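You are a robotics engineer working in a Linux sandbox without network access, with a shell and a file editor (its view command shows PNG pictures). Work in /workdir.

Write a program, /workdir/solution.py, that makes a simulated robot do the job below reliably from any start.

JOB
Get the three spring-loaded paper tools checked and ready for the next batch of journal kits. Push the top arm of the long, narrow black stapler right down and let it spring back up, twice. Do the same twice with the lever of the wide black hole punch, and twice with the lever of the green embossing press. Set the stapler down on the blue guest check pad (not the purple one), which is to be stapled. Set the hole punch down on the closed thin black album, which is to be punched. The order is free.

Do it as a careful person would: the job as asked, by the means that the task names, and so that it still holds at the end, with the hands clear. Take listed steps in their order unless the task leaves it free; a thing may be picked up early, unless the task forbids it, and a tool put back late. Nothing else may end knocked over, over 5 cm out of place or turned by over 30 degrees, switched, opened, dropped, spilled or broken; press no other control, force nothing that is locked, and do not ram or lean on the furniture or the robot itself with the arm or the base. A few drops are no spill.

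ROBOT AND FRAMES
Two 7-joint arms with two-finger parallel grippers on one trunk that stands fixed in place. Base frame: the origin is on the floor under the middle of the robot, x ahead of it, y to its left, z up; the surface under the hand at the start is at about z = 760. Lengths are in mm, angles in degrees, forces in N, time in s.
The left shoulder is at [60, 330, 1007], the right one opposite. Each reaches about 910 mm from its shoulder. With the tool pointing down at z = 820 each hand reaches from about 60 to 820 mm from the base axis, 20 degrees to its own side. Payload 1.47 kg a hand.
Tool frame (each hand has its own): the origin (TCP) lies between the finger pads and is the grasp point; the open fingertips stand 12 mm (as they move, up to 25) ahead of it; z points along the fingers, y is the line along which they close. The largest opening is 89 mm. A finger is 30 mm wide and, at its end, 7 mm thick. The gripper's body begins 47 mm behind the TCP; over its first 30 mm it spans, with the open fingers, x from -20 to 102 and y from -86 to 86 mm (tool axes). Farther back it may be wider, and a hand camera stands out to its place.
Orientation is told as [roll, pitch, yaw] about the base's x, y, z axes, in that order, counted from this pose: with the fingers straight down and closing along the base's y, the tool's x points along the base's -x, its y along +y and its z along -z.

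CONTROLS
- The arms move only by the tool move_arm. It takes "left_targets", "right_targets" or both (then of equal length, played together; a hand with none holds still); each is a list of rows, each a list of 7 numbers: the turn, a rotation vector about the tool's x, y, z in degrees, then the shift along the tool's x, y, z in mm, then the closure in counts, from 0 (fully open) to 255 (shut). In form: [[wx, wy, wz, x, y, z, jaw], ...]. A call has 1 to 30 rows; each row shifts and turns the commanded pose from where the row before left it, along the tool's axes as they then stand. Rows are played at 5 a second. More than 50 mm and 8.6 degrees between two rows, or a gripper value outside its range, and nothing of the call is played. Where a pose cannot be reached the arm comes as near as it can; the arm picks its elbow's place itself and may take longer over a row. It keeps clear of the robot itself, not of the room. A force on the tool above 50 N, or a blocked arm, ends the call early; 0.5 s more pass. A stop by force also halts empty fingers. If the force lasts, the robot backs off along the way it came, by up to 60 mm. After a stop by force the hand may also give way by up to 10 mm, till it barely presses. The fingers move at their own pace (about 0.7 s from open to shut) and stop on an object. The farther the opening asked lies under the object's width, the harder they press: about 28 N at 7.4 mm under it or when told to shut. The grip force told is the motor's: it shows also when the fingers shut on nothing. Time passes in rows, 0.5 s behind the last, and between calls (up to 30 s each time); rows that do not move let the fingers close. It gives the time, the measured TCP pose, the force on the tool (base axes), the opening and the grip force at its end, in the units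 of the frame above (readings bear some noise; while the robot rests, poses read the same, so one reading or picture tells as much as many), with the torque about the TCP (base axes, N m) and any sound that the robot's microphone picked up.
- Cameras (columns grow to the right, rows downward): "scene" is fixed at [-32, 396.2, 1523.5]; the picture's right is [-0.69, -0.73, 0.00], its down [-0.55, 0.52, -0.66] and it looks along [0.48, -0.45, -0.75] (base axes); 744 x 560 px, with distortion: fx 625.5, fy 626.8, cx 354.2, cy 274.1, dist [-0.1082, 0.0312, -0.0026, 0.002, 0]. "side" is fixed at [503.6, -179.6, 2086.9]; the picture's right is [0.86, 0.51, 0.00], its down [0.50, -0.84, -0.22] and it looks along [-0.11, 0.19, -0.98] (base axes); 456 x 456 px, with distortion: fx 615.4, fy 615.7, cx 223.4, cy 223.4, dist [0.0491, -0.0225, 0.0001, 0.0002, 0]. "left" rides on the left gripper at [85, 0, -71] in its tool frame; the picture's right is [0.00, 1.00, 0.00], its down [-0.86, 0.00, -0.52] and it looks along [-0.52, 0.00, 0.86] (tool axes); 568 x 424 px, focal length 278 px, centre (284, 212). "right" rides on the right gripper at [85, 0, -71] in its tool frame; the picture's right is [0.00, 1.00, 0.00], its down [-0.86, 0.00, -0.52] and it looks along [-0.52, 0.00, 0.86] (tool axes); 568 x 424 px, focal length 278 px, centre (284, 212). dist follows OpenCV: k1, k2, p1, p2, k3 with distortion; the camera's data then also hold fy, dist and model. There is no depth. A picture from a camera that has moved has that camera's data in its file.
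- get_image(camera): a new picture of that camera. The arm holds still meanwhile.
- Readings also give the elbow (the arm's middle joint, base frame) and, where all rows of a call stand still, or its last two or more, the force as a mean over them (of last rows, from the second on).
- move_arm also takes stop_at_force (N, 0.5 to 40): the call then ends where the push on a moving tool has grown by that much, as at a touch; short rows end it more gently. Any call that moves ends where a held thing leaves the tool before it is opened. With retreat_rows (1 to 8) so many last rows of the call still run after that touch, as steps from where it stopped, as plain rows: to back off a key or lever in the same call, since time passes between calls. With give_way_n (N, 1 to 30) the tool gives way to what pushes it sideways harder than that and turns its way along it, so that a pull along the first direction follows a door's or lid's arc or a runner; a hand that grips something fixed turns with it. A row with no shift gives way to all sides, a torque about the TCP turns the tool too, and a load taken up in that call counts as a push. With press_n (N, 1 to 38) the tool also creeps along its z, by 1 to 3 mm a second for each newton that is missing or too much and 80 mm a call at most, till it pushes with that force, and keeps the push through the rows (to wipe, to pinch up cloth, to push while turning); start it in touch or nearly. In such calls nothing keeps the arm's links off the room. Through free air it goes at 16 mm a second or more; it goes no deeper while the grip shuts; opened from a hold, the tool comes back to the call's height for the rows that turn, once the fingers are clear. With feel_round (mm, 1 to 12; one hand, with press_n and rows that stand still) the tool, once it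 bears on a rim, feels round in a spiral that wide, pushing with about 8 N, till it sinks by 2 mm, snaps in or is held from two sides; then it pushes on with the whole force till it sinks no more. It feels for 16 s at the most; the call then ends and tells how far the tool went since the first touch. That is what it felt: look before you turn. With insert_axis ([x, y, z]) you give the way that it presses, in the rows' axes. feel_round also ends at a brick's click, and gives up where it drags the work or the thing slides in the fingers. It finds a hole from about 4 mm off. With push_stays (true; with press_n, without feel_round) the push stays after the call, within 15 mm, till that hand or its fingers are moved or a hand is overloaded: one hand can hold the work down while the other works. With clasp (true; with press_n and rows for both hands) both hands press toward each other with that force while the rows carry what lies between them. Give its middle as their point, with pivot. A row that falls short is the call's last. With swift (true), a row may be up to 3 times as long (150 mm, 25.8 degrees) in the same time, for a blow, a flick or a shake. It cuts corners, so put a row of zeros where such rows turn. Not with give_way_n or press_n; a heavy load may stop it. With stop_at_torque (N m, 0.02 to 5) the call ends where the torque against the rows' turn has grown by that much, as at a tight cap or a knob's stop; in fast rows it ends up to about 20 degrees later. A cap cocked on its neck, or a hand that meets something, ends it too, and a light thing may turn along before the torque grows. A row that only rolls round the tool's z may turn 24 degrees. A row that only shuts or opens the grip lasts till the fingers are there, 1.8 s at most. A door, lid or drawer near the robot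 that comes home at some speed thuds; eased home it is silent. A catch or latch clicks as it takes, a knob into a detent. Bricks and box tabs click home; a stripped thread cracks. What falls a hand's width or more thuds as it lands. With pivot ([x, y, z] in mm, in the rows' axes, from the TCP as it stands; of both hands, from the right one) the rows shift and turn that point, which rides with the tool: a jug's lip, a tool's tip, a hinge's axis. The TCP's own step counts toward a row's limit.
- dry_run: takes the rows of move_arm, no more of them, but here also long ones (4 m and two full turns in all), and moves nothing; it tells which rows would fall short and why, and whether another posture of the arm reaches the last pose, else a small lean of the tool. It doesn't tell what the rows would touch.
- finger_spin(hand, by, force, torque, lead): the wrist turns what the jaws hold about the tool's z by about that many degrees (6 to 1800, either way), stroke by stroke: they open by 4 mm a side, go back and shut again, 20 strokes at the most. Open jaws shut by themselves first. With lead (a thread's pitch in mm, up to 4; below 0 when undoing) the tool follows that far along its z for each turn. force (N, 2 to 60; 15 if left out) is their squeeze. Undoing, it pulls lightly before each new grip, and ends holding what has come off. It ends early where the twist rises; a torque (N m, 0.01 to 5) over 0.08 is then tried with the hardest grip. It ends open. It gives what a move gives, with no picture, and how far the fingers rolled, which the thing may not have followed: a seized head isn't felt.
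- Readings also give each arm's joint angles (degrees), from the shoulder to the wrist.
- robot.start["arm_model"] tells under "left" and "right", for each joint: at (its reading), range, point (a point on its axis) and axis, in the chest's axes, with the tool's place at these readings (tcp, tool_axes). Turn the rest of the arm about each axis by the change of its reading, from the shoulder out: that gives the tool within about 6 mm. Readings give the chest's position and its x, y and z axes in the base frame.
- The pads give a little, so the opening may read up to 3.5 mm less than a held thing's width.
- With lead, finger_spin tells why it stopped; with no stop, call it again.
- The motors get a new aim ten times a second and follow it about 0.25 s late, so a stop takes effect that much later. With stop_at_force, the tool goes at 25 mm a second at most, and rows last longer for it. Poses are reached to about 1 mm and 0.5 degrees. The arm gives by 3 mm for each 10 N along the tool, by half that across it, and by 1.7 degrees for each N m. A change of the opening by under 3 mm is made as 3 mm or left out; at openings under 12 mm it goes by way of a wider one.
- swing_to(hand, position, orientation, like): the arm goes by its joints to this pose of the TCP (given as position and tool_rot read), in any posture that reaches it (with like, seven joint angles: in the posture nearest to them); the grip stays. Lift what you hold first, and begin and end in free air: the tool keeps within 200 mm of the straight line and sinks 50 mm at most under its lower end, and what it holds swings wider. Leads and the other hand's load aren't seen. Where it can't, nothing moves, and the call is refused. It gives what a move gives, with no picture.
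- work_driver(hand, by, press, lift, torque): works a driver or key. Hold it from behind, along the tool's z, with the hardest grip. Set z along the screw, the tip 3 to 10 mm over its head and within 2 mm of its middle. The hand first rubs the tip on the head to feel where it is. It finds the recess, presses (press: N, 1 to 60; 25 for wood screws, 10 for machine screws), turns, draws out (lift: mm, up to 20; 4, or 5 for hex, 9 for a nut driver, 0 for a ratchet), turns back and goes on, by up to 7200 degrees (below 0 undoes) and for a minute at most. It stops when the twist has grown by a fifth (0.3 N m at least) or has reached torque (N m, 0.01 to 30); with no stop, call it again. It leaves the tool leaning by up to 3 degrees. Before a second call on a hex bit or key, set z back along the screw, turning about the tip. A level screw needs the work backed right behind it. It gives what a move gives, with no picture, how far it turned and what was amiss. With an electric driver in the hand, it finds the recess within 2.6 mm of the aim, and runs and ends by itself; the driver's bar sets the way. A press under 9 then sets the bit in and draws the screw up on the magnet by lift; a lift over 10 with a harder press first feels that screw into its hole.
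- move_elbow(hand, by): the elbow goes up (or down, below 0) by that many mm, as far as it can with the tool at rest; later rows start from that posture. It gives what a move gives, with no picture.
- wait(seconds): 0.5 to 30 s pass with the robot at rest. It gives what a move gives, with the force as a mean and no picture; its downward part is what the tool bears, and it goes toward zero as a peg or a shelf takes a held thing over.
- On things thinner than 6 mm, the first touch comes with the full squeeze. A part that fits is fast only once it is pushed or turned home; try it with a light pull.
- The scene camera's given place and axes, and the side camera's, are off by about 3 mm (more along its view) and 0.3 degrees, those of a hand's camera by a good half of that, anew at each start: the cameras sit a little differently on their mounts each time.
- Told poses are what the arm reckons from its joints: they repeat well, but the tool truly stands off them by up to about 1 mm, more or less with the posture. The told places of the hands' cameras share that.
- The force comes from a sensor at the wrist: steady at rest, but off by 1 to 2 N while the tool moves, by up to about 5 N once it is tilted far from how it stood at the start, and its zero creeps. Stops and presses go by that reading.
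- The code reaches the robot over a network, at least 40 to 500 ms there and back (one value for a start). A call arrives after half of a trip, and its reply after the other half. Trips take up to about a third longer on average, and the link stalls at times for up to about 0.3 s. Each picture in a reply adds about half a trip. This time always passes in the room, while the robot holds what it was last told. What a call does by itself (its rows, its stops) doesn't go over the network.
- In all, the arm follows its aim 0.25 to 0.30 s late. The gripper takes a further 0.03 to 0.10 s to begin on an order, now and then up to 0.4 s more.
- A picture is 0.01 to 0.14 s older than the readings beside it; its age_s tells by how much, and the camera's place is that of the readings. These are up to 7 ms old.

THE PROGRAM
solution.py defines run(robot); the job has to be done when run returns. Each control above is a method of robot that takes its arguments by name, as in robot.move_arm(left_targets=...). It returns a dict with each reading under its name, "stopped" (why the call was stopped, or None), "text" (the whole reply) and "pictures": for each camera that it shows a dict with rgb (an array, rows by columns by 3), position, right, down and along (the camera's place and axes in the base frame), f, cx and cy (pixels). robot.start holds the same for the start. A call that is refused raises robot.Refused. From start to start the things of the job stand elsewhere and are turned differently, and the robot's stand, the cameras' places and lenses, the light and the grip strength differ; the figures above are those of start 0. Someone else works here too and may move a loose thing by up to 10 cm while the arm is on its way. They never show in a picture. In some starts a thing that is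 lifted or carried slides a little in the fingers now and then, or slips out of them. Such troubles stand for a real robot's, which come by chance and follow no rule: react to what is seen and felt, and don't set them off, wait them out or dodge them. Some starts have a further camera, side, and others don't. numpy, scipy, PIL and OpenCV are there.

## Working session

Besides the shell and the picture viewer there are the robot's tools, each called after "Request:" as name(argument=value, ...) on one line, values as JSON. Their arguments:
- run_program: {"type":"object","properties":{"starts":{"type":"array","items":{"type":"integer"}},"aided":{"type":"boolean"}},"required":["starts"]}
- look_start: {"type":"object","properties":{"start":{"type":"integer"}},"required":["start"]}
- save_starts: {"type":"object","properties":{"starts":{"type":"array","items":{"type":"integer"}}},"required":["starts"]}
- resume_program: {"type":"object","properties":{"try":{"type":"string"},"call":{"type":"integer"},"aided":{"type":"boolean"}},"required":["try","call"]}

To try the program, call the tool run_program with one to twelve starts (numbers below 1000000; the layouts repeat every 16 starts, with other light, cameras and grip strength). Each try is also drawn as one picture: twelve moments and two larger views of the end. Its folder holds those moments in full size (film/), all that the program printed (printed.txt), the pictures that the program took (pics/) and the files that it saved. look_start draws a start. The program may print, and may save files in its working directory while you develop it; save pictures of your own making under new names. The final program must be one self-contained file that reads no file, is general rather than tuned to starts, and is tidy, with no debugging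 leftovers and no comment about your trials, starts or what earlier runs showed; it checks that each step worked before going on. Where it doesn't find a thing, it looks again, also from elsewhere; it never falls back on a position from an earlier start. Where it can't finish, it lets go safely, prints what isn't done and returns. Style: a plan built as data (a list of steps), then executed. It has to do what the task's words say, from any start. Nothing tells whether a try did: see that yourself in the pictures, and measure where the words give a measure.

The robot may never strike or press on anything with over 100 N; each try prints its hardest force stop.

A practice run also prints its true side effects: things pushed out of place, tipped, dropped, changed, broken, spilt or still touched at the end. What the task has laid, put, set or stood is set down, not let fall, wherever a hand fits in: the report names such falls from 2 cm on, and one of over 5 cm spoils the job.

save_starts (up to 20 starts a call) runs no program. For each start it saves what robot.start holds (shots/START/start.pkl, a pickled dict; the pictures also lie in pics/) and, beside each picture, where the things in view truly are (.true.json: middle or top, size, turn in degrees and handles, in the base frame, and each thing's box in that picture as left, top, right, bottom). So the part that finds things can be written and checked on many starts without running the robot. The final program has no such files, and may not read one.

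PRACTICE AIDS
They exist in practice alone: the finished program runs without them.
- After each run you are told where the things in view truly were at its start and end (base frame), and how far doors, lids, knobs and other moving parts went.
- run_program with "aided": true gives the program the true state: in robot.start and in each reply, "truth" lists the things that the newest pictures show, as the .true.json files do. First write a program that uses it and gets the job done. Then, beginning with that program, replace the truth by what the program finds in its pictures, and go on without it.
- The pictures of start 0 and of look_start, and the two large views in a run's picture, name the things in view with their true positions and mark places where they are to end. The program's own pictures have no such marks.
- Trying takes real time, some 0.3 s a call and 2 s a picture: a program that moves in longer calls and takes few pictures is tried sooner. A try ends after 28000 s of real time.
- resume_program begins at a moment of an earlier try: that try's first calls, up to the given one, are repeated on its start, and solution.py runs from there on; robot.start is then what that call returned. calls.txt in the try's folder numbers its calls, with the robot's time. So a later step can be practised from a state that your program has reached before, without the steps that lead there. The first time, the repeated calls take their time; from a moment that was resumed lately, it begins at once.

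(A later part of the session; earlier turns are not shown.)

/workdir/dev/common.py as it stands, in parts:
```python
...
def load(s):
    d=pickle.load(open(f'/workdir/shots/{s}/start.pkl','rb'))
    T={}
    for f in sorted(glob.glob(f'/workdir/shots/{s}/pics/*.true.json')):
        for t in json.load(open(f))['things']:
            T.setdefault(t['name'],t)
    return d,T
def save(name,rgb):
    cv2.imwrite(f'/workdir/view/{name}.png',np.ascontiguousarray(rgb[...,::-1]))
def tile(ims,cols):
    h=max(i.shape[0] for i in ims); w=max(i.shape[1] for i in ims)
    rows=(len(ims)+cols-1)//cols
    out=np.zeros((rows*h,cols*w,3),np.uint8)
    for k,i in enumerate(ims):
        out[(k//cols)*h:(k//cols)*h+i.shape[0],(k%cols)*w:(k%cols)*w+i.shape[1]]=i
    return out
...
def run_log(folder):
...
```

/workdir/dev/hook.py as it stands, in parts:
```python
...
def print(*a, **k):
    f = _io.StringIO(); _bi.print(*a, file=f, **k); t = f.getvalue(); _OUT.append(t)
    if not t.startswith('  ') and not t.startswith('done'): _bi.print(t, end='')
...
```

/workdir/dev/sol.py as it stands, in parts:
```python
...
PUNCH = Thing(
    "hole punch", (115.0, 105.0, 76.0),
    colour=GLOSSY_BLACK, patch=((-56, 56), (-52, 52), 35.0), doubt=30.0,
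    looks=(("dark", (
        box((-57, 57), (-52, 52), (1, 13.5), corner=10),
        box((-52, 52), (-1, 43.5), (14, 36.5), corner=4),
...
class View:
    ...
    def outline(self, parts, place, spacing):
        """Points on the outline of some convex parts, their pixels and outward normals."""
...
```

```bash
cd /workdir && cat src/g_steps.py; cat dev/hook.py dev/common.py dev/t_pinch.py dev/build.sh
```

```text
def first_workable(choices, number, begin):
    """Begin with the first choice that is in reach; later attempts at a step prefer other choices."""
    skip = number // 2 % max(len(choices), 1)
    for choice in choices[skip:] + choices[:skip]:
        try:
            return begin(choice)
        except OutOfReach:
            continue
    raise OutOfReach("no hand gets there")


# ---------------------------------------------------------------- working a lever

@dataclass(frozen=True, eq=False)
class Lever:
    thing: Thing
    spot: tuple          # x and y, in the thing's axes, where the fingertips press
    across: float        # the heading that lays the fingertips across the lever
    top: float           # height of the spot at rest
    bottom: float        # height of the fingertips with the lever at its stop
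    spring: float        # the spring's force there

    def pose(self, place, heading, height):
        """The pose that has the shut fingertips over the spot at this height."""
        return place.to_base([*self.spot, height + 24.0]), place.axes @ tool_axes(heading, 0.0)


@dataclass(frozen=True)
class WorkLever:
    """Push a lever right down and let it spring back, so many times."""
    lever: Lever
    times: int

    def __str__(self):
        return f"work the lever of the {self.lever.thing.name} {self.times} times"

    def holds(self, cell):
        return cell.strokes[self.lever.thing] >= self.times

    def attempt(self, cell, number):
        lever, thing = self.lever, self.lever.thing
        if number or thing not in cell.places:
            cell.locate(thing)
        hand, heading = first_workable(self.choices(cell), number, lambda choice: self.approach(cell, *choice))
        place = cell.look_closely(hand, thing)
        cell.openings[hand] = 0.0
        cell.go(hand, [lever.pose(place, heading, max(SAFE_Z - place.z, lever.top + 30))], step=25.0)
        cell.go(hand, [lever.pose(place, heading, lever.top + 20)], guard=6.0, rest=3)
        while not self.holds(cell):
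            place = cell.look_closely(hand, thing)
            self.stroke(cell, hand, lambda height: lever.pose(place, heading, height))

    def choices(self, cell):
        """Hands with their headings and postures for the strokes, the best first."""
        lever, place = self.lever, cell.places[self.lever.thing]
        dots, choices = dotted(gripper_parts(0.0)), []
        for (hand, model), heading in itertools.product(cell.models.items(), (lever.across, lever.across + 180)):
            pose = lever.pose(place, heading, lever.bottom)
            crowded = clearance(dots @ pose[1].T + pose[0], cell.obstacles(lever.thing)) < 5
            for strain, joints in model.postures(pose)[:1]:
                track = model.follow(joints, line(pose, overhead(pose)))
                if track:
                    cost = strain + 5 * crowded + np.linalg.norm(pose[0] - model.shoulder) / 500
                    choices.append((cost, hand, heading, track[-1]))
        return [choice[1:] for choice in sorted(choices, key=lambda choice: choice[0])]

    def approach(self, cell, hand, heading, posture):
        lowest = self.lever.pose(cell.places[self.lever.thing], heading, self.lever.bottom)
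        cell.bring_overhead(hand, lowest, posture, JAW_SPAN)
        cell.check_reach(hand, [lowest])
        return hand, heading

    def stroke(self, cell, hand, pose_at):
        """Ease the lever down until it is felt at its stop, then let it up."""
        lever = self.lever
        free, floor = cell.push(hand), pose_at(0.0)[0][2]
        aim, missing = lever.bottom, lever.spring + 5
        way = [pose_at(aim + 5 - GIVE * lever.spring)]
        for _ in range(4):
            aim -= GIVE * (missing + 3)
            way = way + line(way[-1], pose_at(aim), step=1.8)
            cell.go(hand, way, guard=lever.spring + 22, rest=3)
            missing = lever.spring + 5 - (cell.push(hand) - free)
            height, way = cell.pose(hand)[0][2] - floor, way[-1:]
            if missing <= 0 or height < lever.bottom - 6:
                break
        if missing > 0 or abs(height - lever.bottom) > 6:
            cell.forget(lever.thing)
            raise StepFailed(f"the lever of the {lever.thing.name} was not felt at its stop")
        if not any(self.feels_raised(cell, hand, pose_at) for _ in range(2)):
            cell.forget(lever.thing)
            raise StepFailed(f"the lever of the {lever.thing.name} was not felt to spring back")
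        cell.strokes[lever.thing] += 1

    def feels_raised(self, cell, hand, pose_at):
        """Whether the lever presses against the fingers near its top; ends clear of it."""
        cell.go(hand, [pose_at(self.lever.top - 8)], step=6.0, rest=4)
        touching = cell.push(hand)
        cell.go(hand, [pose_at(self.lever.top + 20)], step=8.0, rest=4)
        return touching - cell.push(hand) > 0.5


# ---------------------------------------------------------------- setting a thing on another

@dataclass(frozen=True)
class SetOn:
    """Carry a load to the middle of a support and set it down there."""
    load: Load
    support: Thing

    def __str__(self):
        return f"set the {self.load.thing.name} on the {self.support.name}"

    def holds(self, cell):
        """Whether the load was last seen standing flat near the middle of the support."""
        if self.load.thing not in cell.places or self.support not in cell.places:
            return False
        offset = cell.places[self.support].to_local(cell.places[self.load.thing].origin)
        return bool((np.abs(offset) < 0.22 * np.array(self.support.size))[:2].all())

    def attempt(self, cell, number):
        thing = self.load.thing
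        cell.locate(thing, self.support)
        if self.holds(cell):
            return
        transfers = [Transfer(cell, self, carry) for carry in self.carries(cell.models, cell.places)]
        transfer = first_workable(transfers, number, Transfer.approach)
        try:
            transfer.take()
            transfer.bring()
        finally:
            transfer.let_go()
        cell.locate(thing, self.support)
        if not self.holds(cell):
            raise StepFailed(f"the {thing.name} is not seen on the {self.support.name}")

    def goals(self, places):
        return {angle: (seat(self.support, places[self.support], angle), cost) for angle, cost in self.load.turns}

    def carries(self, models, places):
        thing = self.load.thing
        return plan_carries(models, self.load, places[thing], self.goals(places), all_but(thing, places))


def effort(steps, models, places):
    """How hard some SetOn steps are when taken in this order; what one sets down may hinder the next."""
    places, total = dict(places), 0.0
    for step in steps:
        carries = step.carries(models, places) if {step.load.thing, step.support} <= places.keys() else []
        total += carries[0].cost if carries else 100.0
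        if carries:
            places[step.load.thing] = step.goals(places)[carries[0].angle][0]
    return total


class Transfer:
    """One try at a SetOn step, with one hand and one grip."""

    def __init__(self, cell, step, carry):
        self.cell, self.step, self.carry = cell, step, carry
        self.load, self.thing, self.hand, self.grip = step.load, step.load.thing, carry.hand, carry.grip
        self.legs = []           # what is left of the load's way, in short pieces
        self.empty_push = 0.0

    def approach(self):
        """Bring the open hand to where it enters the grip, looking at the load on the way."""
        cell, hand, grip = self.cell, self.hand, self.grip
        cell.bring_overhead(hand, grip.entry_pose(cell.places[self.thing]), self.carry.posture, grip.opening)
        place = cell.look_closely(hand, self.thing)
        entry = grip.entry_pose(place)
        self.plan_way(place, [entry, grip.pose(place)])
        cell.go(hand, [shifted(entry, max(SAFE_Z + 25 - entry[0][2], 0) * UP)], step=25.0)
        place = cell.look_closely(hand, self.thing)
        cell.go(hand, [grip.entry_pose(place)], guard=6.0)
        if cell.look_closely(hand, self.thing).distance(place) < 5:
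            cell.places[self.thing] = place      # the look from higher up is the more exact one
        return self

    def plan_way(self, start, way_in=()):
        """Find a clear way for the load, from the start to above the support, that the arm can follow."""
        cell, hand, grip, model = self.cell, self.hand, self.grip, self.cell.models[self.hand]
        track = model.follow(cell.joints(hand), line(cell.pose(hand), grip.pose(start)))
        goals, obstacles = self.step.goals(cell.places), cell.obstacles(self.thing)
        for angle in sorted(goals, key=lambda angle: abs(wrap(angle - self.carry.angle)))[:3]:
            goal = goals[angle][0]
            if track and hand_fits(grip, goal, obstacles):
                places = clear_route(model, track[-1], self.load, grip, start, goal, obstacles)[0]
                if places:
                    marks = [*places[::4], places[-1], goal]
                    cell.check_reach(hand, [*way_in, *map(grip.pose, marks), grip.entry_pose(goal)])
                    self.legs = [places[first:first + 2] for first in range(0, len(places), 2)]
                    return
        raise OutOfReach(f"there is no clear way for the {self.thing.name}")

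    def weight(self):
        """The weight that hangs on the hand; below zero where the hand presses down."""
        return self.empty_push - self.cell.push(self.hand)

    def check_grip(self, trouble):
        if abs(self.cell.width(self.hand) - self.grip.width) > 6:
            raise StepFailed(f"the {self.thing.name} {trouble}")

    def take(self):
        """Close the fingers on the load and lift it, checking its width and its weight."""
        cell, hand, place = self.cell, self.hand, self.cell.places[self.thing]
        cell.go(hand, [self.grip.entry_pose(place)], guard=7.0, rest=3)
        self.empty_push = cell.push(hand)
        cell.go(hand, [self.grip.pose(place)], guard=7.0)
        cell.set_jaws(hand, 0.0)
        self.check_grip("is not between the fingers")
        cell.views([hand])
        self.shift([replace(place, z=place.z + 22)], guard=self.load.weight + 8)
        if self.weight() < 0.6 * self.load.weight:
            raise StepFailed(f"the weight of the {self.thing.name} is not felt")

    def shift(self, places, guard):
        """Move the load through some places and check that it hangs free in the fingers."""
        stopped = self.cell.move(self.hand, map(self.grip.pose, places), guard=guard, rest=3)
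        self.cell.places[self.thing] = places[0 if stopped else -1]
        self.check_grip("slipped out of the fingers")
        if stopped:
            raise StepFailed(f"the {self.thing.name} does not hang free")
        self.cell.views([self.hand])

    def bring(self):
        """Carry the load over the support, following the support if that has been moved meanwhile."""
        cell, support = self.cell, self.step.support
        for _ in range(4):
            aimed_at = cell.places[support]
            while self.legs and cell.places[support].distance(aimed_at) < 10:
                before = cell.force(self.hand)
                self.shift(self.legs.pop(0), guard=5.0)
                change = cell.force(self.hand) - before
                if np.linalg.norm(change) > 1.3:
                    raise StepFailed(f"the {self.thing.name} touches something on its way")
                self.empty_push += change[2]      # the sensor's zero creeps
                if len(self.legs) in (0, 4):
                    cell.find(support, cell.views([*cell.fixed_cameras, *HANDS]))
            if cell.places[support].distance(aimed_at) < 10:
                return
            self.plan_way(replace(cell.places[self.thing], z=support.size[2] + cell.places[support].z))

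    def lower(self):
        """Lower the load until its weight is borne; above its seat, until it is pressed flat."""
        cell, hand = self.cell, self.hand
        seated, lowest = (level + self.grip.point[2] for level in (cell.places[self.thing].z, DESK_Z - 1))
        cell.move(hand, [shifted(cell.aims[hand], min(seated + 4 - cell.aims[hand][0][2], 0) * UP)],
                  guard=self.weight() + 4, rest=3)
        for _ in range(20):
            height = cell.pose(hand)[0][2]
            if self.weight() < (-0.5 if height < seated + 1.5 else -3.5) or height < lowest:
                return
            cell.move(hand, [shifted(cell.aims[hand], -1.8 * UP)], rest=3)

    def let_go(self):
        """Set down whatever hangs on the hand, open it, and take it out the way it came in."""
        cell, hand, grip = self.cell, self.hand, self.grip
        cell.places[self.thing] = settled(self.thing, cell.places[self.thing], cell.supports(self.thing))
        if cell.openings[hand] == 0 and self.weight() > 0.6:
            self.lower()
        cell.set_jaws(hand, grip.opening)
        tcp, tool = cell.aims[hand]
        way_out = tool @ grip.axes.T @ grip.entry
        cell.move(hand, [(tcp + 1.3 * way_out, tool)], guard=8.0)


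# ---------------------------------------------------------------- the job

LEVER_STEPS = [
    WorkLever(Lever(STAPLER, spot=(-55.0, 0.0), across=90.0, top=61.0, bottom=41.0, spring=4.0), times=2),
    WorkLever(Lever(PUNCH, spot=(0.0, -34.0), across=0.0, top=74.0, bottom=52.5, spring=14.0), times=2),
    WorkLever(Lever(PRESS, spot=(0.0, -57.0), across=0.0, top=94.0, bottom=66.5, spring=8.0), times=2),
]
CARRY_STEPS = [SetOn(STAPLER_LOAD, PAD), SetOn(PUNCH_LOAD, ALBUM)]
PASSES = 3       # a step that is blocked at first may work once the others are done
ATTEMPTS = 3     # at each step in each pass


def make_plan(cell):
    """The levers first, then the two things to be carried in the order that is easier here."""
    with contextlib.suppress(StepFailed, cell.robot.Refused):
        cell.locate(*THINGS)
    easiest = min(itertools.permutations(CARRY_STEPS), key=lambda steps: effort(steps, cell.models, cell.places))
    return [*LEVER_STEPS, *easiest]


def execute(plan, cell):
    troubles = {}
    for passed, step, attempt in itertools.product(range(PASSES), plan, range(ATTEMPTS)):
        if step.holds(cell):
            continue
        try:
            step.attempt(cell, passed * ATTEMPTS + attempt)
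        except (StepFailed, cell.robot.Refused) as trouble:
            troubles[step] = trouble
            print(f"{step}: {trouble}")
    cell.park()
    for step in plan:
        print(f"done: {step}" if step.holds(cell) else f"NOT DONE: {step} ({troubles.get(step, 'undone since')})")


def run(robot):
    cell = Cell(robot)
    execute(make_plan(cell), cell)


# ================= dev hook (not part of the final file)
import pickle as _pk, time as _tm
np.set_printoptions(precision=1, suppress=True, linewidth=200)
_LOG = []; _T = {}; _OUT = []
import builtins as _bi, io as _io
def print(*a, **k):
    f = _io.StringIO(); _bi.print(*a, file=f, **k); t = f.getvalue(); _OUT.append(t)
    if not t.startswith('  ') and not t.startswith('done'): _bi.print(t, end='')
def _note(rep):
    for t in rep.get('truth', None) or []:
        n = t['name']
        if n == 'guest check pad':
            if t['centre'][2] < 768: continue
            n = 'blue guest check pad'
        _T[n] = t
def _held(rep, h):
    out = ' '.join(l for l in rep['text'].splitlines() if 'sound' in l.lower() or 'heard' in l.lower())
    if rep[h+'_position'][2] < 900 and rep[h+'_width'] > 1:
        c = [t for t in rep.get('truth', None) or [] if t['name'] in ('stapler', 'hole punch') and np.linalg.norm(np.subtract(t['centre'], rep[h+'_position'])) < 110]
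        for t in c: out += f" | {t['name'][:2]} {np.array(t['centre'])} y{t['yaw']:.0f} t{t['tilt']} f{t['foot_top_z'][0]:.0f}"
    return out
class _Spy:
    def __init__(s, r): s.r = r; s.start = r.start; s.Refused = r.Refused; s.last = r.start; _note(r.start)
    def __getattr__(s, name):
        f = getattr(s.r, name)
        def g(**kw):
            try: rep = f(**kw)
            except s.r.Refused as e:
                print('  REFUSED', name, e); raise
            _note(rep)
            if name == 'get_image':
                c = kw['camera']; rd = {k: v for k, v in s.last.items() if k not in ('pictures', 'truth', 'arm_model')}
                _LOG.append((c, rep['pictures'][c], rd, dict(_T)))
            elif name == 'dry_run':
                if 'every row' not in rep['text']: print('  DRY', rep['text'][:400])
            else:
                s.last = rep
                h = kw.get('hand') or ('left' if 'left_targets' in kw else 'right')
                print(f"  {rep['time_s']:6.1f} {name[:5]} {h[0]} n={len(kw.get(h+'_targets', []))} p={np.array(rep[h+'_position'])} F={np.array(rep[h+'_ft_force'])} T={rep[h+'_wrist_torque']} w={rep[h+'_width']}", np.array(rep[h+'_joint angles']).round() if name == 'swing_to' else '', rep['stopped'] or '', _held(rep, h))
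            return rep
        return g
_search = search
def search(thing, views, area, z, *a, **k):
    r = _search(thing, views, area, z, *a, **k)
    t = _T.get(thing.name)
    r = sorted(r, key=lambda q: -q.score)
    if r:
        b = r[0]; p = b.place
        others = [q.score for q in r if q.place.distance(p) > 12 or abs(wrap(q.place.yaw - p.yaw, thing.period)) > 10]
        err = f"err {p.x-t['centre'][0]:.1f},{p.y-t['centre'][1]:.1f},{wrap(p.yaw-t['yaw'],thing.period):.1f}" if t else ''
        print(f"  see#{len(_LOG)} {thing.name[:9]} v{len(views)} ({p.x:.0f},{p.y:.0f},{p.z:.0f},{p.yaw:.0f}) {b.score:.2f}/{max(others+[0]):.2f} {err}")
    else: print('  see', thing.name, 'none')
    return r
_run = run
def run(robot):
    try:
        spy = _Spy(robot); _run(spy)
    finally:
        open('dev.txt', 'w').write(''.join(_OUT))
        _pk.dump(({k: v for k, v in robot.start.items() if k != 'pictures'}, _LOG), open('log.pkl', 'wb'))
import pickle, json, glob, os, numpy as np, cv2
def load(s):
    d=pickle.load(open(f'/workdir/shots/{s}/start.pkl','rb'))
    T={}
    for f in sorted(glob.glob(f'/workdir/shots/{s}/pics/*.true.json')):
        for t in json.load(open(f))['things']:
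            T.setdefault(t['name'],t)
    return d,T
def save(name,rgb):
    cv2.imwrite(f'/workdir/view/{name}.png',np.ascontiguousarray(rgb[...,::-1]))
def tile(ims,cols):
    h=max(i.shape[0] for i in ims); w=max(i.shape[1] for i in ims)
    rows=(len(ims)+cols-1)//cols
    out=np.zeros((rows*h,cols*w,3),np.uint8)
    for k,i in enumerate(ims):
        out[(k//cols)*h:(k//cols)*h+i.shape[0],(k%cols)*w:(k%cols)*w+i.shape[1]]=i
    return out
def project(p,X):
    d=np.asarray(X,float)-p['position']
    z=d@p['along']; x=d@p['right']/z; y=d@p['down']/z
    if 'dist' in p:
        k1,k2,p1,p2,k3=p['dist']; r2=x*x+y*y; g=1+k1*r2+k2*r2**2+k3*r2**3
        x,y=x*g+2*p1*x*y+p2*(r2+2*x*x),y*g+p1*(r2+2*y*y)+2*p2*x*y
    return np.stack([p['f']*x+p['cx'],p.get('fy',p['f'])*y+p['cy']],-1)
def Rz(a):
    c,s=np.cos(np.radians(a)),np.sin(np.radians(a)); return np.array([[c,-s,0],[s,c,0],[0,0,1]])
def rect(p,O,U,V,ur,vr,sc=5,gamma=.6,grid=10):
    u=np.arange(ur[0],ur[1],1/sc); v=np.arange(vr[1],vr[0],-1/sc)
    X=np.asarray(O)+u[None,:,None]*np.asarray(U)+v[:,None,None]*np.asarray(V)
    m=project(p,X).astype(np.float32)
    im=cv2.remap(p['rgb'],m[...,0],m[...,1],cv2.INTER_CUBIC)
    im=(255*(im/255.)**gamma).astype(np.uint8)
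    if grid:
      for a in range(int(np.ceil(ur[0]/grid))*grid,ur[1],grid):
        for b in range(int(np.ceil(vr[0]/grid))*grid,vr[1],grid):
            cv2.circle(im,(int((a-ur[0])*sc),int((vr[1]-b)*sc)),2 if a*b==0 else 1,(255,0,0) if a*b==0 else (0,255,0),-1)
        if a%20==0: cv2.putText(im,str(a),(int((a-ur[0])*sc)-8,12),0,.4,(255,255,0),1)
      for b in range(int(np.ceil(vr[0]/grid))*grid,vr[1],grid):
        cv2.putText(im,str(b),(0,int((vr[1]-b)*sc)+4),0,.4,(255,255,0),1)
    return im
def truth_places(s):
    import sol
    out={}
    for f in sorted(glob.glob(f'/workdir/shots/{s}/pics/*.true.json')):
        for t in json.load(open(f))['things']:
            n=t['name']
            if n=='guest check pad':
                if t['centre'][2]<768: continue
                n='blue guest check pad'
            for th in sol.THINGS:
                if th.name==n: out[n]=sol.Place(t['centre'][0],t['centre'][1],760+th.rests_at,t['yaw'])
    return out
def overlay(view,rgb,thing,place,zoom=3,half=110):
    c=view.project(place.origin+[0,0,25]); r=int(half*view.pixels_per_mm(place.origin))
    z=zoom*100/(2*r)
    M=np.array([[z,0,-(c[0]-r)*z],[0,z,-(c[1]-r)*z]])
    im=(rgb*(0.6+0.4*view.clear[...,None])).astype(np.uint8)
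    im=cv2.warpAffine(im,M,(zoom*100,zoom*100),flags=cv2.INTER_CUBIC); im=(255*(im/255.)**.7).astype(np.uint8)
    for tint,parts in thing.looks:
        P,px,n=view.outline(parts,place,5/z)
        for q in px@M[:,:2].T+M[:,2]: cv2.circle(im,(int(round(q[0])),int(round(q[1]))),0 if zoom<4 else 1,(255,0,0),-1)
    return im
def run_log(folder):
    import sol
    start,log=pickle.load(open(f'/workdir/runs/{folder}/log.pkl','rb'))
    models={h:sol.ArmModel(start,h) for h in sol.HANDS}
    def get(k):
        c,p,rd,T=log[k-1]
        v=sol.View(p,sol.robot_parts(models,rd,c)); v.rgb=p['rgb']
        return v,p['rgb'],{n:sol.Place(t['centre'][0],t['centre'][1],t['foot_top_z'][0],t['yaw']) for n,t in T.items() if 'foot_top_z' in t and 'yaw' in t},c
    return get,len(log)
import re,glob,sys,numpy as np
# summary of every carry in the runs: grip width, looks, tilt along the way, lowest foot, largest force
for f in sorted(glob.glob('/workdir/runs/*/dev.txt')):
    if not re.search(sys.argv[1],f): continue
    L=open(f).read().split('\n')
    W=lambda l:(float(re.search(r' w=([\d.-]+)',l)[1]) if ' w=' in l else None)
    M=[(i,l) for i,l in enumerate(L) if ' w=' in l]
    for k,(i,l) in enumerate(M):
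        if k and ' n=3 ' in l and 4<W(l)<W(M[k-1][1])-8 and W(M[k-1][1])<80 and float(re.search(r'p=\[(.*?)\]',l)[1].split()[2])<850:
            tag='ho' if W(l)<20 or W(l)>40 else 'st'
            errs=[x.split(') ')[1].replace('err ','') for x in L[max(i-8,0):i] if 'see#' in x]
            held=[]
            for _,x in M[k:]:
                if abs(W(x)-W(l))>5: break
                held.append(x)
            t=[int(re.search(tag+r' \[.*?\] y-?\d+ t(\d+)',x)[1]) for x in held if re.search(tag+r' \[',x)]
            F=np.array([re.search(r'F=\[(.*?)\]',x)[1].split() for x in [M[k-1][1]]+held],float); F-=F[0]
            print(f.split('/')[-2],tag,l.split()[2],'w%.1f..%.1f'%(W(l),W(held[-1])),'tilt',''.join(str(min(v,9)) for v in t),'Fclose',F[1].round(1),'side %.1f'%np.hypot(*F[2:,:2].T).max() if len(F)>2 else '',' | '.join(errs))
#!/bin/bash
# build.sh: dev/sol.py (clean) and solution.py (clean + dev hook + optional extra file)
cd /workdir; cat src/*.py > dev/sol.py; cat dev/sol.py dev/hook.py $1 > solution.py
```

```bash
cd /workdir && ls runs | tail -20 && python dev/t_pinch.py 015; for s in 49 50; do echo == $s; grep -B8 -E "not to be seen|not where" runs/015_start$s/dev.txt | cut -c1-230; done
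```

```text
013_start21
013_start26
013_start28
014_start43
014_start45
014_start46
014_start47
014_start48
014_start49
014_start50
014_start51
014_start52
014_start53
014_start54
014_start55
015_start45
015_start46
015_start49
015_start50
015_start53
015_start45 st l w35.2..35.2 tilt 0000000000000000 Fclose [-0.9  0.6 -0.2] side 0.7 0.91/0.77 1.9,0.8,-0.2 | 0.81/0.63 1.9,0.4,-0.2 | 0.87/0.64 1.6,0.4,-0.2
015_start45 ho l w44.9..44.4 tilt 16666666666433 Fclose [1.2 0.3 1.2] side 2.2 0.54/0.36 5.8,-0.4,0.1 | 0.54/0.32 3.3,1.4,0.5 | 0.62/0.28 2.8,0.5,-1.6
015_start46 st l w35.1..35.1 tilt 11111114444445554442100 Fclose [-0.1  0.2  0.3] side 3.0 0.90/0.79 0.5,-1.4,-0.1 | 0.82/0.66 0.5,-1.4,0.6 | 0.90/0.67 0.8,-1.4,0.3
015_start46 ho l w9.2..9.2 tilt 111111111111111111110 Fclose [-0.3 -0.2  0. ] side 3.6 0.94/0.37 3.9,3.7,-0.1 | 0.86/0.56 3.0,2.4,0.1 | 0.66/0.54 2.8,3.1,-0.6
015_start49 st l w35.6..35.6 tilt 22222222222222 Fclose [-0.1 -0.2  0.9] side 0.6 0.73/0.67 3.8,1.1,-0.1 | 0.75/0.61 2.8,1.6,0.5 | 0.83/0.66 2.6,1.0,1.2
015_start49 ho r w9.1..9.1 tilt 11111111111111110 Fclose [ 0.1 -0.3 -0.3] side 1.7 0.95/0.36 -2.6,1.7,1.6 | 0.83/0.44 -3.6,1.8,0.6 | 0.74/0.40 -10.1,1.4,-1.1
015_start50 st l w35.2..35.2 tilt 11111111111111111 Fclose [ 0.8 -0.6  1. ] side 1.0 0.98/0.89 -1.0,-0.9,-0.1 | 0.92/0.77 -1.4,-1.0,-0.1 | 0.95/0.80 -2.0,-1.9,-0.1
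015_start50 ho r w9.2..9.2 tilt 1111111111111111111110 Fclose [-0.1  0.1  0. ] side 1.4 0.69/0.25 3.8,-4.4,-1.8 | 0.90/0.53 2.1,-1.9,0.2 | 0.78/0.55 5.5,-7.5,-3.3
015_start53 ho l w9.3..9.3 tilt 11111111111111110 Fclose [-0.2 -0.1  0.1] side 1.6 0.92/0.32 -2.1,1.9,0.0 | 0.89/0.49 -2.9,1.1,-0.1 | 0.80/0.53 -2.6,0.2,-0.5
015_start53 st r w35.1..35.7 tilt 0000000000000000000 Fclose [-0.1  0.4  0.2] side 1.1 0.85/0.74 -0.1,-0.2,0.3 | 0.74/0.60 0.4,-0.1,-1.0 | 0.85/0.61 0.4,-0.4,-0.2
== 49
  see#44 black alb v4 (778,-184,760,88) 0.97/0.50 err 2.4,-0.2,-0.1
  see#44 blue gues v4 (836,-45,768,-126) 0.75/0.50 err 6.3,2.1,-0.3
  see#44 embossing v4 (587,-332,760,-90) 0.73/0.39 err 2.4,-1.9,0.4
  see#44 hole punc v4 (500,-195,760,-73) 0.79/0.50 err 1.6,-0.4,0.1
  see#44 stapler v4 (833,-48,774,145) 0.88/0.72 err 2.9,-1.9,0.2
   243.1 swing r n=0 p=[ 415.  -221.2  979.6] F=[ 0.9  0.4 -0.2] T=[-0.04, -0.01, -0.12] w=88.9 [ 36. -16.  20. 158. -82.  78.  41.]  
   245.2 move_ r n=3 p=[ 415.3 -221.5  980. ] F=[ 0.8  0.2 -0.5] T=[-0.07, -0.05, -0.08] w=31.7   
  see#45 hole punc v1 (496,-200,760,-69) 0.39/0.12 err -1.6,-5.2,4.0
set the hole punch on the black album: the hole punch is not to be seen from nearby
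--
   259.8 swing l n=0 p=[ 344.9  189.9 1140.1] F=[-0.4  0.1  0.9] T=[-0.03, 0.07, -0.04] w=88.9 [ 44. -56.  -1. 144. -29.  66.  49.]  
   263.9 swing r n=0 p=[ 345.2 -190.1 1139.7] F=[ 0.3 -0.4 -0.7] T=[0.03, -0.04, 0.05] w=88.9 [ 44. -56.  -1. 144. -29.  66.  49.]  
   268.8 swing r n=0 p=[ 380.3 -450.  1129.7] F=[-0.5 -0.4 -1.8] T=[0.18, -0.2, -0.01] w=88.9 [ -43.  -27.  -12.  133.   54.   93. -110.]  
   273.0 swing l n=0 p=[ 380.2  450.2 1129.9] F=[-0.8  1.1  0.9] T=[0.05, 0.03, -0.04] w=88.9 [ -43.  -27.  -12.  133.   54.   93. -110.]  
  see#55 hole punc v6 (499,-196,760,-74) 0.62/0.46 err 1.4,-0.6,-0.5
   287.8 swing r n=0 p=[ 414.7 -220.3  979.8] F=[ 0.7  0.4 -0.4] T=[-0.06, -0.05, -0.08] w=88.9 [ 36. -16.  20. 158. -82.  78.  41.]  
   289.8 move_ r n=3 p=[ 414.5 -221.1  979.4] F=[ 0.6  0.3 -0.4] T=[-0.06, -0.04, -0.07] w=31.7   
  see#56 hole punc v1 (496,-200,760,-69) 0.26/0.06 err -1.9,-5.1,4.0
set the hole punch on the black album: the hole punch is not to be seen from nearby
== 50
  see#47 black alb v4 (806,-72,760,101) 0.82/0.36 err -6.3,-0.2,-0.2
  see#47 blue gues v4 (679,101,768,-123) 0.72/0.35 err -0.7,-1.9,2.6
  see#47 embossing v4 (432,-180,760,-90) 0.63/0.35 err -3.0,0.2,-0.0
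  see#47 hole punc v4 (351,73,760,9) 0.63/0.40 err -0.9,0.4,-2.1
  see#47 stapler v4 (676,104,774,-33) 0.72/0.55 err -0.8,-2.1,1.4
   226.5 swing r n=0 p=[364.4 -13.2 980. ] F=[-3.5 -0.5  0. ] T=[0.1, -0.08, -0.31] w=88.8 [ 13.  31.   6.  99.  52. 113. -39.]  
   228.4 move_ r n=3 p=[364.3 -13.9 979.7] F=[-3.5 -0.5 -0.5] T=[0.12, -0.02, -0.33] w=32.5   
  see#48 hole punc v1 (280,-38,760,91) 0.28/0.26 err -71.5,-111.0,79.6
set the hole punch on the black album: the hole punch is not to be seen from nearby
--
   241.5 swing l n=0 p=[ 344.7  189.8 1139.9] F=[-0.4 -0.4 -0.5] T=[0.05, -0.1, 0.03] w=88.8 [ 44. -56.  -1. 144. -29.  66.  49.]  
   245.6 swing r n=0 p=[ 344.7 -190.4 1139.9] F=[-0.7 -1.9 -0.2] T=[0.21, -0.1, 0.16] w=88.8 [ 44. -56.  -1. 144. -29.  66.  49.]  
   250.3 swing r n=0 p=[ 380.  -450.2 1129.7] F=[-2.9 -1.2 -1.2] T=[0.23, -0.31, -0.2] w=88.8 [ -44.  -27.  -12.  133.   54.   94. -110.]  
   254.4 swing l n=0 p=[ 380.2  450.1 1130. ] F=[-0.1 -0.4 -0.7] T=[-0.04, -0.08, 0.04] w=88.8 [ -44.  -27.  -12.  133.   54.   93. -110.]  
  see#58 hole punc v6 (351,73,760,10) 0.54/0.35 err -0.8,-0.4,-1.1
   264.3 swing r n=0 p=[367.  -14.9 979.7] F=[-3.9 -0.3 -0.9] T=[0.19, -0.06, -0.49] w=88.8 [ 13.  13.   2. 123.  66.  95. -43.]  
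   266.8 move_ r n=3 p=[366.2 -14.1 979.5] F=[-4.  -0.2 -1. ] T=[0.2, -0.05, -0.48] w=31.6   
  see#59 hole punc v1 (353,72,760,10) 0.41/0.29 err 1.2,-1.1,-1.1
set the hole punch on the black album: the hole punch is not to be seen from nearby
--
   288.4 swing l n=0 p=[ 380.3  450.1 1129.6] F=[ 0.  -0.1 -0.6] T=[-0.05, -0.07, 0.01] w=88.8 [ -44.  -27.  -12.  133.   54.   93. -110.]  
   292.4 swing r n=0 p=[ 380.1 -450.  1129.9] F=[-3.1 -1.3 -1.1] T=[0.23, -0.32, -0.22] w=88.4 [ -43.  -27.  -13.  133.   53.   93. -110.]  
  see#69 hole punc v6 (352,73,760,10) 0.55/0.35 err -0.5,-0.4,-1.1
   305.3 swing r n=0 p=[366.8 -13.9 980.1] F=[-3.8 -0.3 -1.1] T=[0.21, -0.04, -0.47] w=88.4 [ 12.  13.   2. 122.  66.  95. 137.]  
   307.1 move_ r n=3 p=[366.9 -14.1 980.2] F=[-3.8 -0.3 -1. ] T=[0.2, -0.05, -0.48] w=32.0   
  see#70 hole punc v1 (354,68,760,12) 0.59/0.24 err 1.8,-4.9,0.6
   309.2 move_ r n=3 p=[366.5 -15.3 909.9] F=[-3.9 -0.1 -1.1] T=[0.19, -0.05, -0.46] w=32.0   
  see#71 hole punc v1 (353,70,760,-169) 0.63/0.60 err 1.3,-2.8,-179.9
set the hole punch on the black album: the hole punch is not where it was seen
```

```bash
cd /workdir/dev && cat > v1.py <<'E'
from common import *
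import sol
ims=[]
for run,ks in (('015_start49',(45,56)),('015_start50',(48,59,70,71))):
    get,n=run_log(run)
    for k in ks:
        v,rgb,T,c=get(k)
        im=(255*(rgb/255.)**.7*(0.6+0.4*v.clear[...,None])).astype(np.uint8).copy()
        pl=T['hole punch']
        P,px,nn=v.outline(sol.PUNCH.shape,pl,5)
        for q in px: cv2.circle(im,(int(q[0]),int(q[1])),1,(255,0,0),-1)
        ims.append(im)
save('a',tile(ims,3))
E
OMP_NUM_THREADS=1 python v1.py
```

```text
(no output)
```

View /workdir/view/a.png

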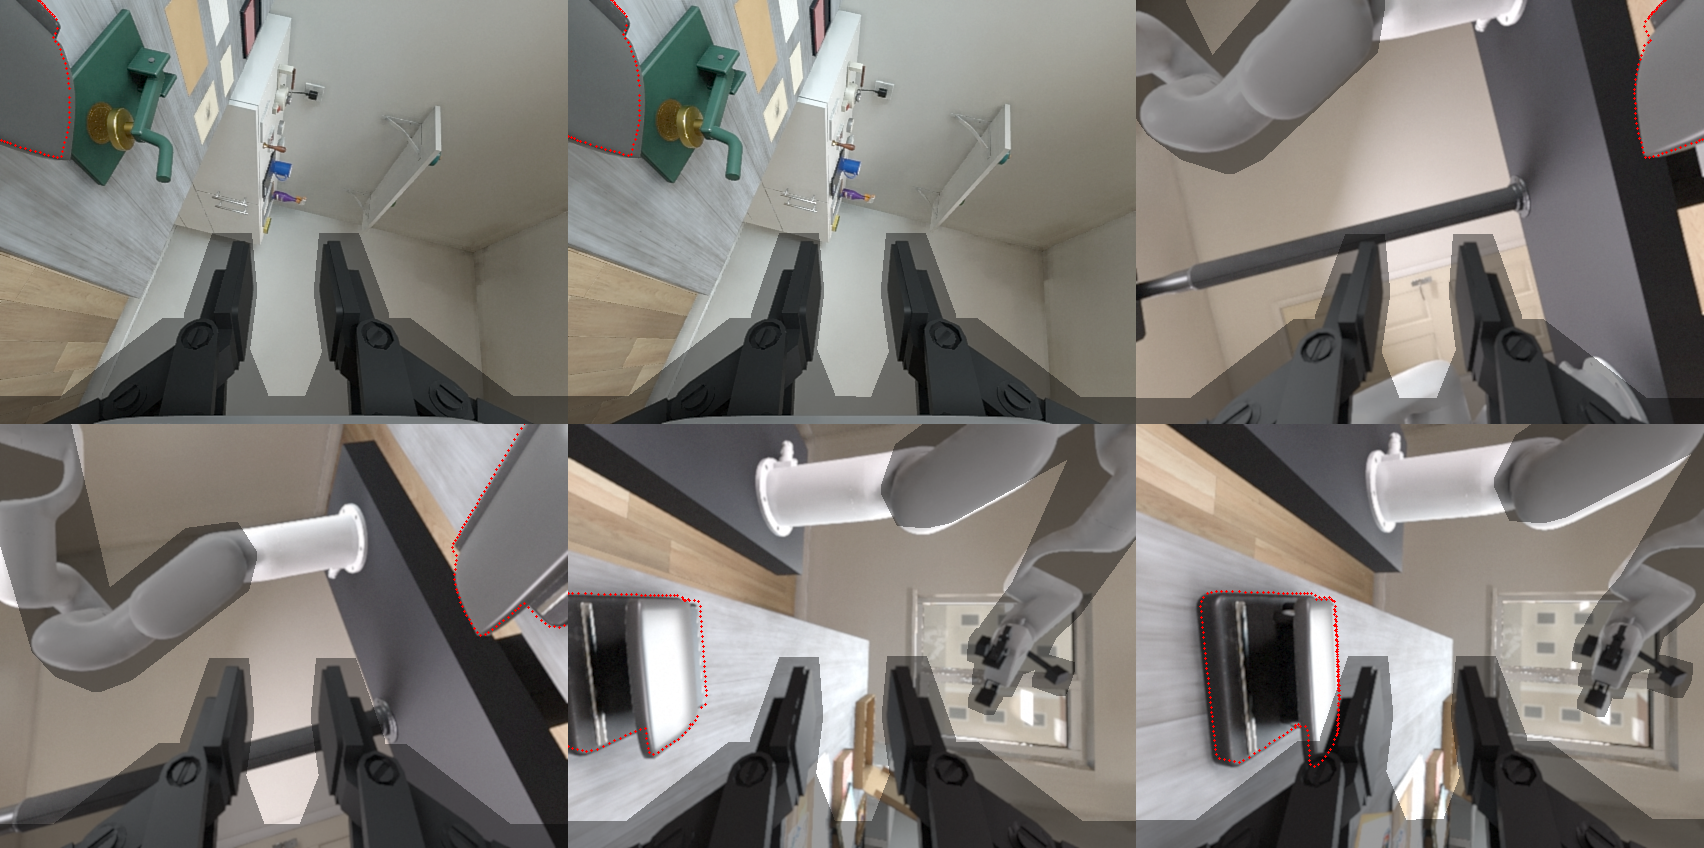

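```bash
cd /workdir/dev && cat > v2.py <<'E'
from common import *
import sol,sys,pickle
def held(run):
    start,log=pickle.load(open(f'/workdir/runs/{run}/log.pkl','rb'))
    seqs=[];cur=[];last=None
    for k,(c,p,rd,T) in enumerate(log,1):
        for h in sol.HANDS:
            w=rd[h+'_width']
            if c==h and rd[h+'_grip_force']>10 and w>4:
                if cur and k-cur[-1][0]>6: seqs.append(cur);cur=[]
                cur.append((k,p,rd,h,T))
    if cur: seqs.append(cur)
    return seqs
if __name__=='__main__':
    ims=[]
    for run in sys.argv[1:]:
        for s in held(run):
            print(run,[(k,rd[h+'_width']) for k,p,rd,h,T in s])
            idx=np.linspace(0,len(s)-1,5).round().astype(int)
            for i in idx: ims.append(cv2.resize((255*(s[i][1]['rgb']/255.)**.7).astype(np.uint8),None,fx=.6,fy=.6,interpolation=cv2.INTER_AREA))
    save('a',tile(ims,5))
E
OMP_NUM_THREADS=1 python v2.py 015_start46 015_start49 015_start50; grep -n -E "w=(9|10|11)\.[0-9]" ../runs/014_start50/dev.txt | cut -c1-200
```

```text
015_start46 [(23, 35.1), (24, 35.1), (25, 35.1), (26, 35.1), (27, 35.1), (28, 35.1), (29, 35.1), (30, 35.1), (31, 35.1), (32, 35.1), (33, 35.1), (34, 35.1), (35, 35.1), (36, 35.1), (39, 35.1), (41, 35.1), (42, 35.1), (43, 35.1), (44, 35.1), (47, 35.1)]
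015_start46 [(56, 9.2), (57, 9.2), (58, 9.2), (59, 9.2), (60, 9.2), (61, 9.2), (62, 9.2), (63, 9.2), (64, 9.2), (65, 9.2), (66, 9.2), (69, 9.2), (71, 9.2), (72, 9.2), (73, 9.2), (74, 9.2), (77, 9.2)]
015_start49 [(23, 35.6), (24, 35.6), (25, 35.6), (26, 35.6), (27, 35.6), (28, 35.6), (31, 35.6), (33, 35.6), (34, 35.6), (35, 35.6), (36, 35.6), (39, 35.6)]
015_start49 [(70, 9.1), (71, 9.1), (72, 9.1), (73, 9.1), (74, 9.1), (75, 9.1), (76, 9.1), (80, 9.1), (81, 9.1), (82, 9.1), (83, 9.1), (84, 9.1), (88, 9.1)]
015_start50 [(23, 35.2), (24, 35.2), (25, 35.2), (26, 35.2), (27, 35.2), (28, 35.2), (29, 35.2), (30, 35.2), (31, 35.2), (34, 35.2), (36, 35.2), (37, 35.2), (38, 35.2), (39, 35.2), (42, 35.2)]
015_start50 [(79, 9.2), (80, 9.2), (81, 9.2), (82, 9.2), (83, 9.2), (84, 9.2), (85, 9.2), (86, 9.2), (87, 9.2), (88, 9.2), (89, 9.2), (90, 9.2), (94, 9.2), (95, 9.2), (96, 9.2), (97, 9.2), (98, 9.2), (102, 9.2)]
104:   235.6 move_ r n=3 p=[355.8  37.7 828.9] F=[-3.9 -0.1 -1. ] T=[0.04, -0.07, -0.47] w=9.2    | ho [352.  74. 781.] y11 t1 f761
105:   237.8 move_ r n=4 p=[356.1  38.6 850.7] F=[-4.2 -0.1 -4.9] T=[0.07, -0.07, -0.52] w=9.2    | ho [352.  75. 803.] y11 t1 f782
106:   240.3 move_ r n=5 p=[372.   27.8 861. ] F=[-4.1 -0.2 -4.9] T=[0.08, -0.06, -0.51] w=9.2    | ho [370.  65. 813.] y7 t1 f793
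107:   243.2 move_ r n=5 p=[404.5   6.  860.7] F=[-4.2 -0.1 -5. ] T=[0.09, -0.06, -0.57] w=9.2    | ho [408.  43. 813.] y-1 t1 f792
108:   246.1 move_ r n=5 p=[436.2 -13.9 861. ] F=[-4.3 -0.3 -5. ] T=[0.12, -0.07, -0.61] w=9.2    | ho [444.  22. 813.] y-9 t1 f793
109:   248.9 move_ r n=5 p=[468.6 -33.5 860.7] F=[-4.8 -0.3 -4.3] T=[0.17, -0.08, -0.6] w=10.8    | ho [483.  14. 794.] y-12 t18 f760
110:   251.8 move_ r n=5 p=[500.3 -52.2 860.6] F=[-4.4 -0.5 -5.2] T=[0.1, -0.07, -0.64] w=10.8    | ho [521.  -7. 794.] y-19 t17 f760
111:   254.6 move_ r n=5 p=[533.7 -70.8 860.2] F=[-4.2 -0.7 -5.2] T=[0.12, -0.08, -0.61] w=10.8    | ho [560. -28. 794.] y-27 t17 f760
112:   257.5 move_ r n=5 p=[570.6 -76.9 860.4] F=[-4.3 -1.  -5.1] T=[0.13, -0.08, -0.57] w=10.8    | ho [602. -38. 794.] y-34 t17 f760
113:   260.4 move_ r n=5 p=[609.4 -77.1 860.2] F=[-4.3 -1.4 -5.1] T=[0.14, -0.1, -0.5] w=10.8    | ho [646. -43. 794.] y-42 t17 f760
115:   265.2 move_ r n=5 p=[648.6 -77.5 859.6] F=[-4.  -1.3 -4.6] T=[0.15, -0.13, -0.4] w=10.8    | ho [689. -47. 793.] y-49 t17 f759
116:   268.1 move_ r n=5 p=[687.7 -77.9 859.4] F=[-4.5 -1.9 -3.5] T=[0.15, -0.17, -0.28] w=10.8    | ho [731. -52. 793.] y-53 t16 f759
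117:   269.8 move_ r n=4 p=[687.7 -78.8 847.8] F=[-4.3 -2.1 -4.4] T=[0.13, -0.12, -0.32] w=10.0  stopped in row 2 (right hand): the force on the tool changed by as much as was asked; the commanded pos
118:   271.3 move_ r n=4 p=[687.7 -78.5 846.9] F=[-5.2 -1.9 -2.3] T=[0.17, -0.27, -0.29] w=10.0    | ho [739. -48. 786.] y-56 t7 f760
119:   272.9 move_ r n=4 p=[688.  -78.4 845.2] F=[-4.8 -2.2 -2.1] T=[0.16, -0.31, -0.28] w=10.0    | ho [741. -48. 785.] y-56 t6 f760
120:   274.4 move_ r n=4 p=[687.4 -78.5 843.8] F=[-6.2 -2.5 -0.7] T=[0.17, -0.35, -0.27] w=10.0    | ho [741. -48. 784.] y-56 t5 f760
121:   275.9 move_ r n=4 p=[687.5 -78.3 842.5] F=[-7.  -2.8  0.1] T=[0.13, -0.38, -0.31] w=10.0    | ho [742. -48. 783.] y-56 t5 f760
122:   277.5 move_ r n=4 p=[687.7 -77.8 840.5] F=[-7.2 -2.7  0.1] T=[0.12, -0.39, -0.32] w=9.6    | ho [743. -47. 782.] y-57 t3 f760
160:   356.5 move_ r n=3 p=[708.4 -69.1 828. ] F=[-4.  -1.9 -1.3] T=[0.17, -0.08, -0.26] w=9.6    | ho [741. -48. 779.] y-56 t0 f760
161:   358.7 move_ r n=4 p=[708.2 -69.5 850.2] F=[-4.1 -1.8 -5.1] T=[0.18, -0.12, -0.39] w=9.6    | ho [742. -48. 801.] y-56 t1 f782
162:   361.1 move_ r n=5 p=[726.2 -72.4 860.2] F=[-4.  -1.9 -5.1] T=[0.19, -0.12, -0.32] w=9.6    | ho [761. -52. 811.] y-60 t1 f791
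164:   365.6 move_ r n=5 p=[761.3 -76.8 860. ] F=[-3.9 -2.2 -4.9] T=[0.17, -0.12, -0.23] w=9.2    | ho [798. -61. 811.] y-66 t0 f791
165:   368.4 move_ r n=5 p=[797.6 -81.9 859.8] F=[-3.8 -2.3 -5. ] T=[0.17, -0.13, -0.14] w=9.2    | ho [836. -71. 811.] y-73 t1 f791
166:   371.3 move_ r n=5 p=[833.9 -86.9 860.2] F=[-3.5 -2.7 -4.8] T=[0.17, -0.09, 0.01] w=9.2    | ho [873. -80. 811.] y-80 t0 f791
167:   373.3 move_ r n=4 p=[852.7 -88.6 859.6] F=[-3.5 -2.8 -4.6] T=[0.16, -0.07, 0.05] w=9.2    | ho [892. -84. 811.] y-83 t1 f791
169:   377.2 move_ r n=4 p=[853.  -89.1 843.8] F=[-3.5 -2.9 -4.6] T=[0.17, -0.08, 0.05] w=9.2    | ho [892. -85. 795.] y-83 t1 f775
170:   378.7 move_ r n=4 p=[852.7 -89.1 841.8] F=[-3.5 -2.9 -4.5] T=[0.16, -0.07, 0.06] w=9.2    | ho [892. -85. 793.] y-83 t1 f773
171:   380.3 move_ r n=4 p=[852.7 -89.1 840.7] F=[-3.5 -2.7 -4.2] T=[0.14, -0.05, 0.05] w=9.2    | ho [892. -85. 792.] y-83 t1 f772
172:   381.8 move_ r n=4 p=[852.7 -88.9 840.1] F=[-3.2 -2.4 -0.7] T=[0.01, -0.06, 0.05] w=9.6    | ho [892. -85. 791.] y-83 t0 f772
173:   383.4 move_ r n=4 p=[852.9 -88.7 839.3] F=[-4.  -2.7  1.8] T=[0.02, -0.18, 0.06] w=9.6    | ho [892. -85. 791.] y-83 t0 f772
```

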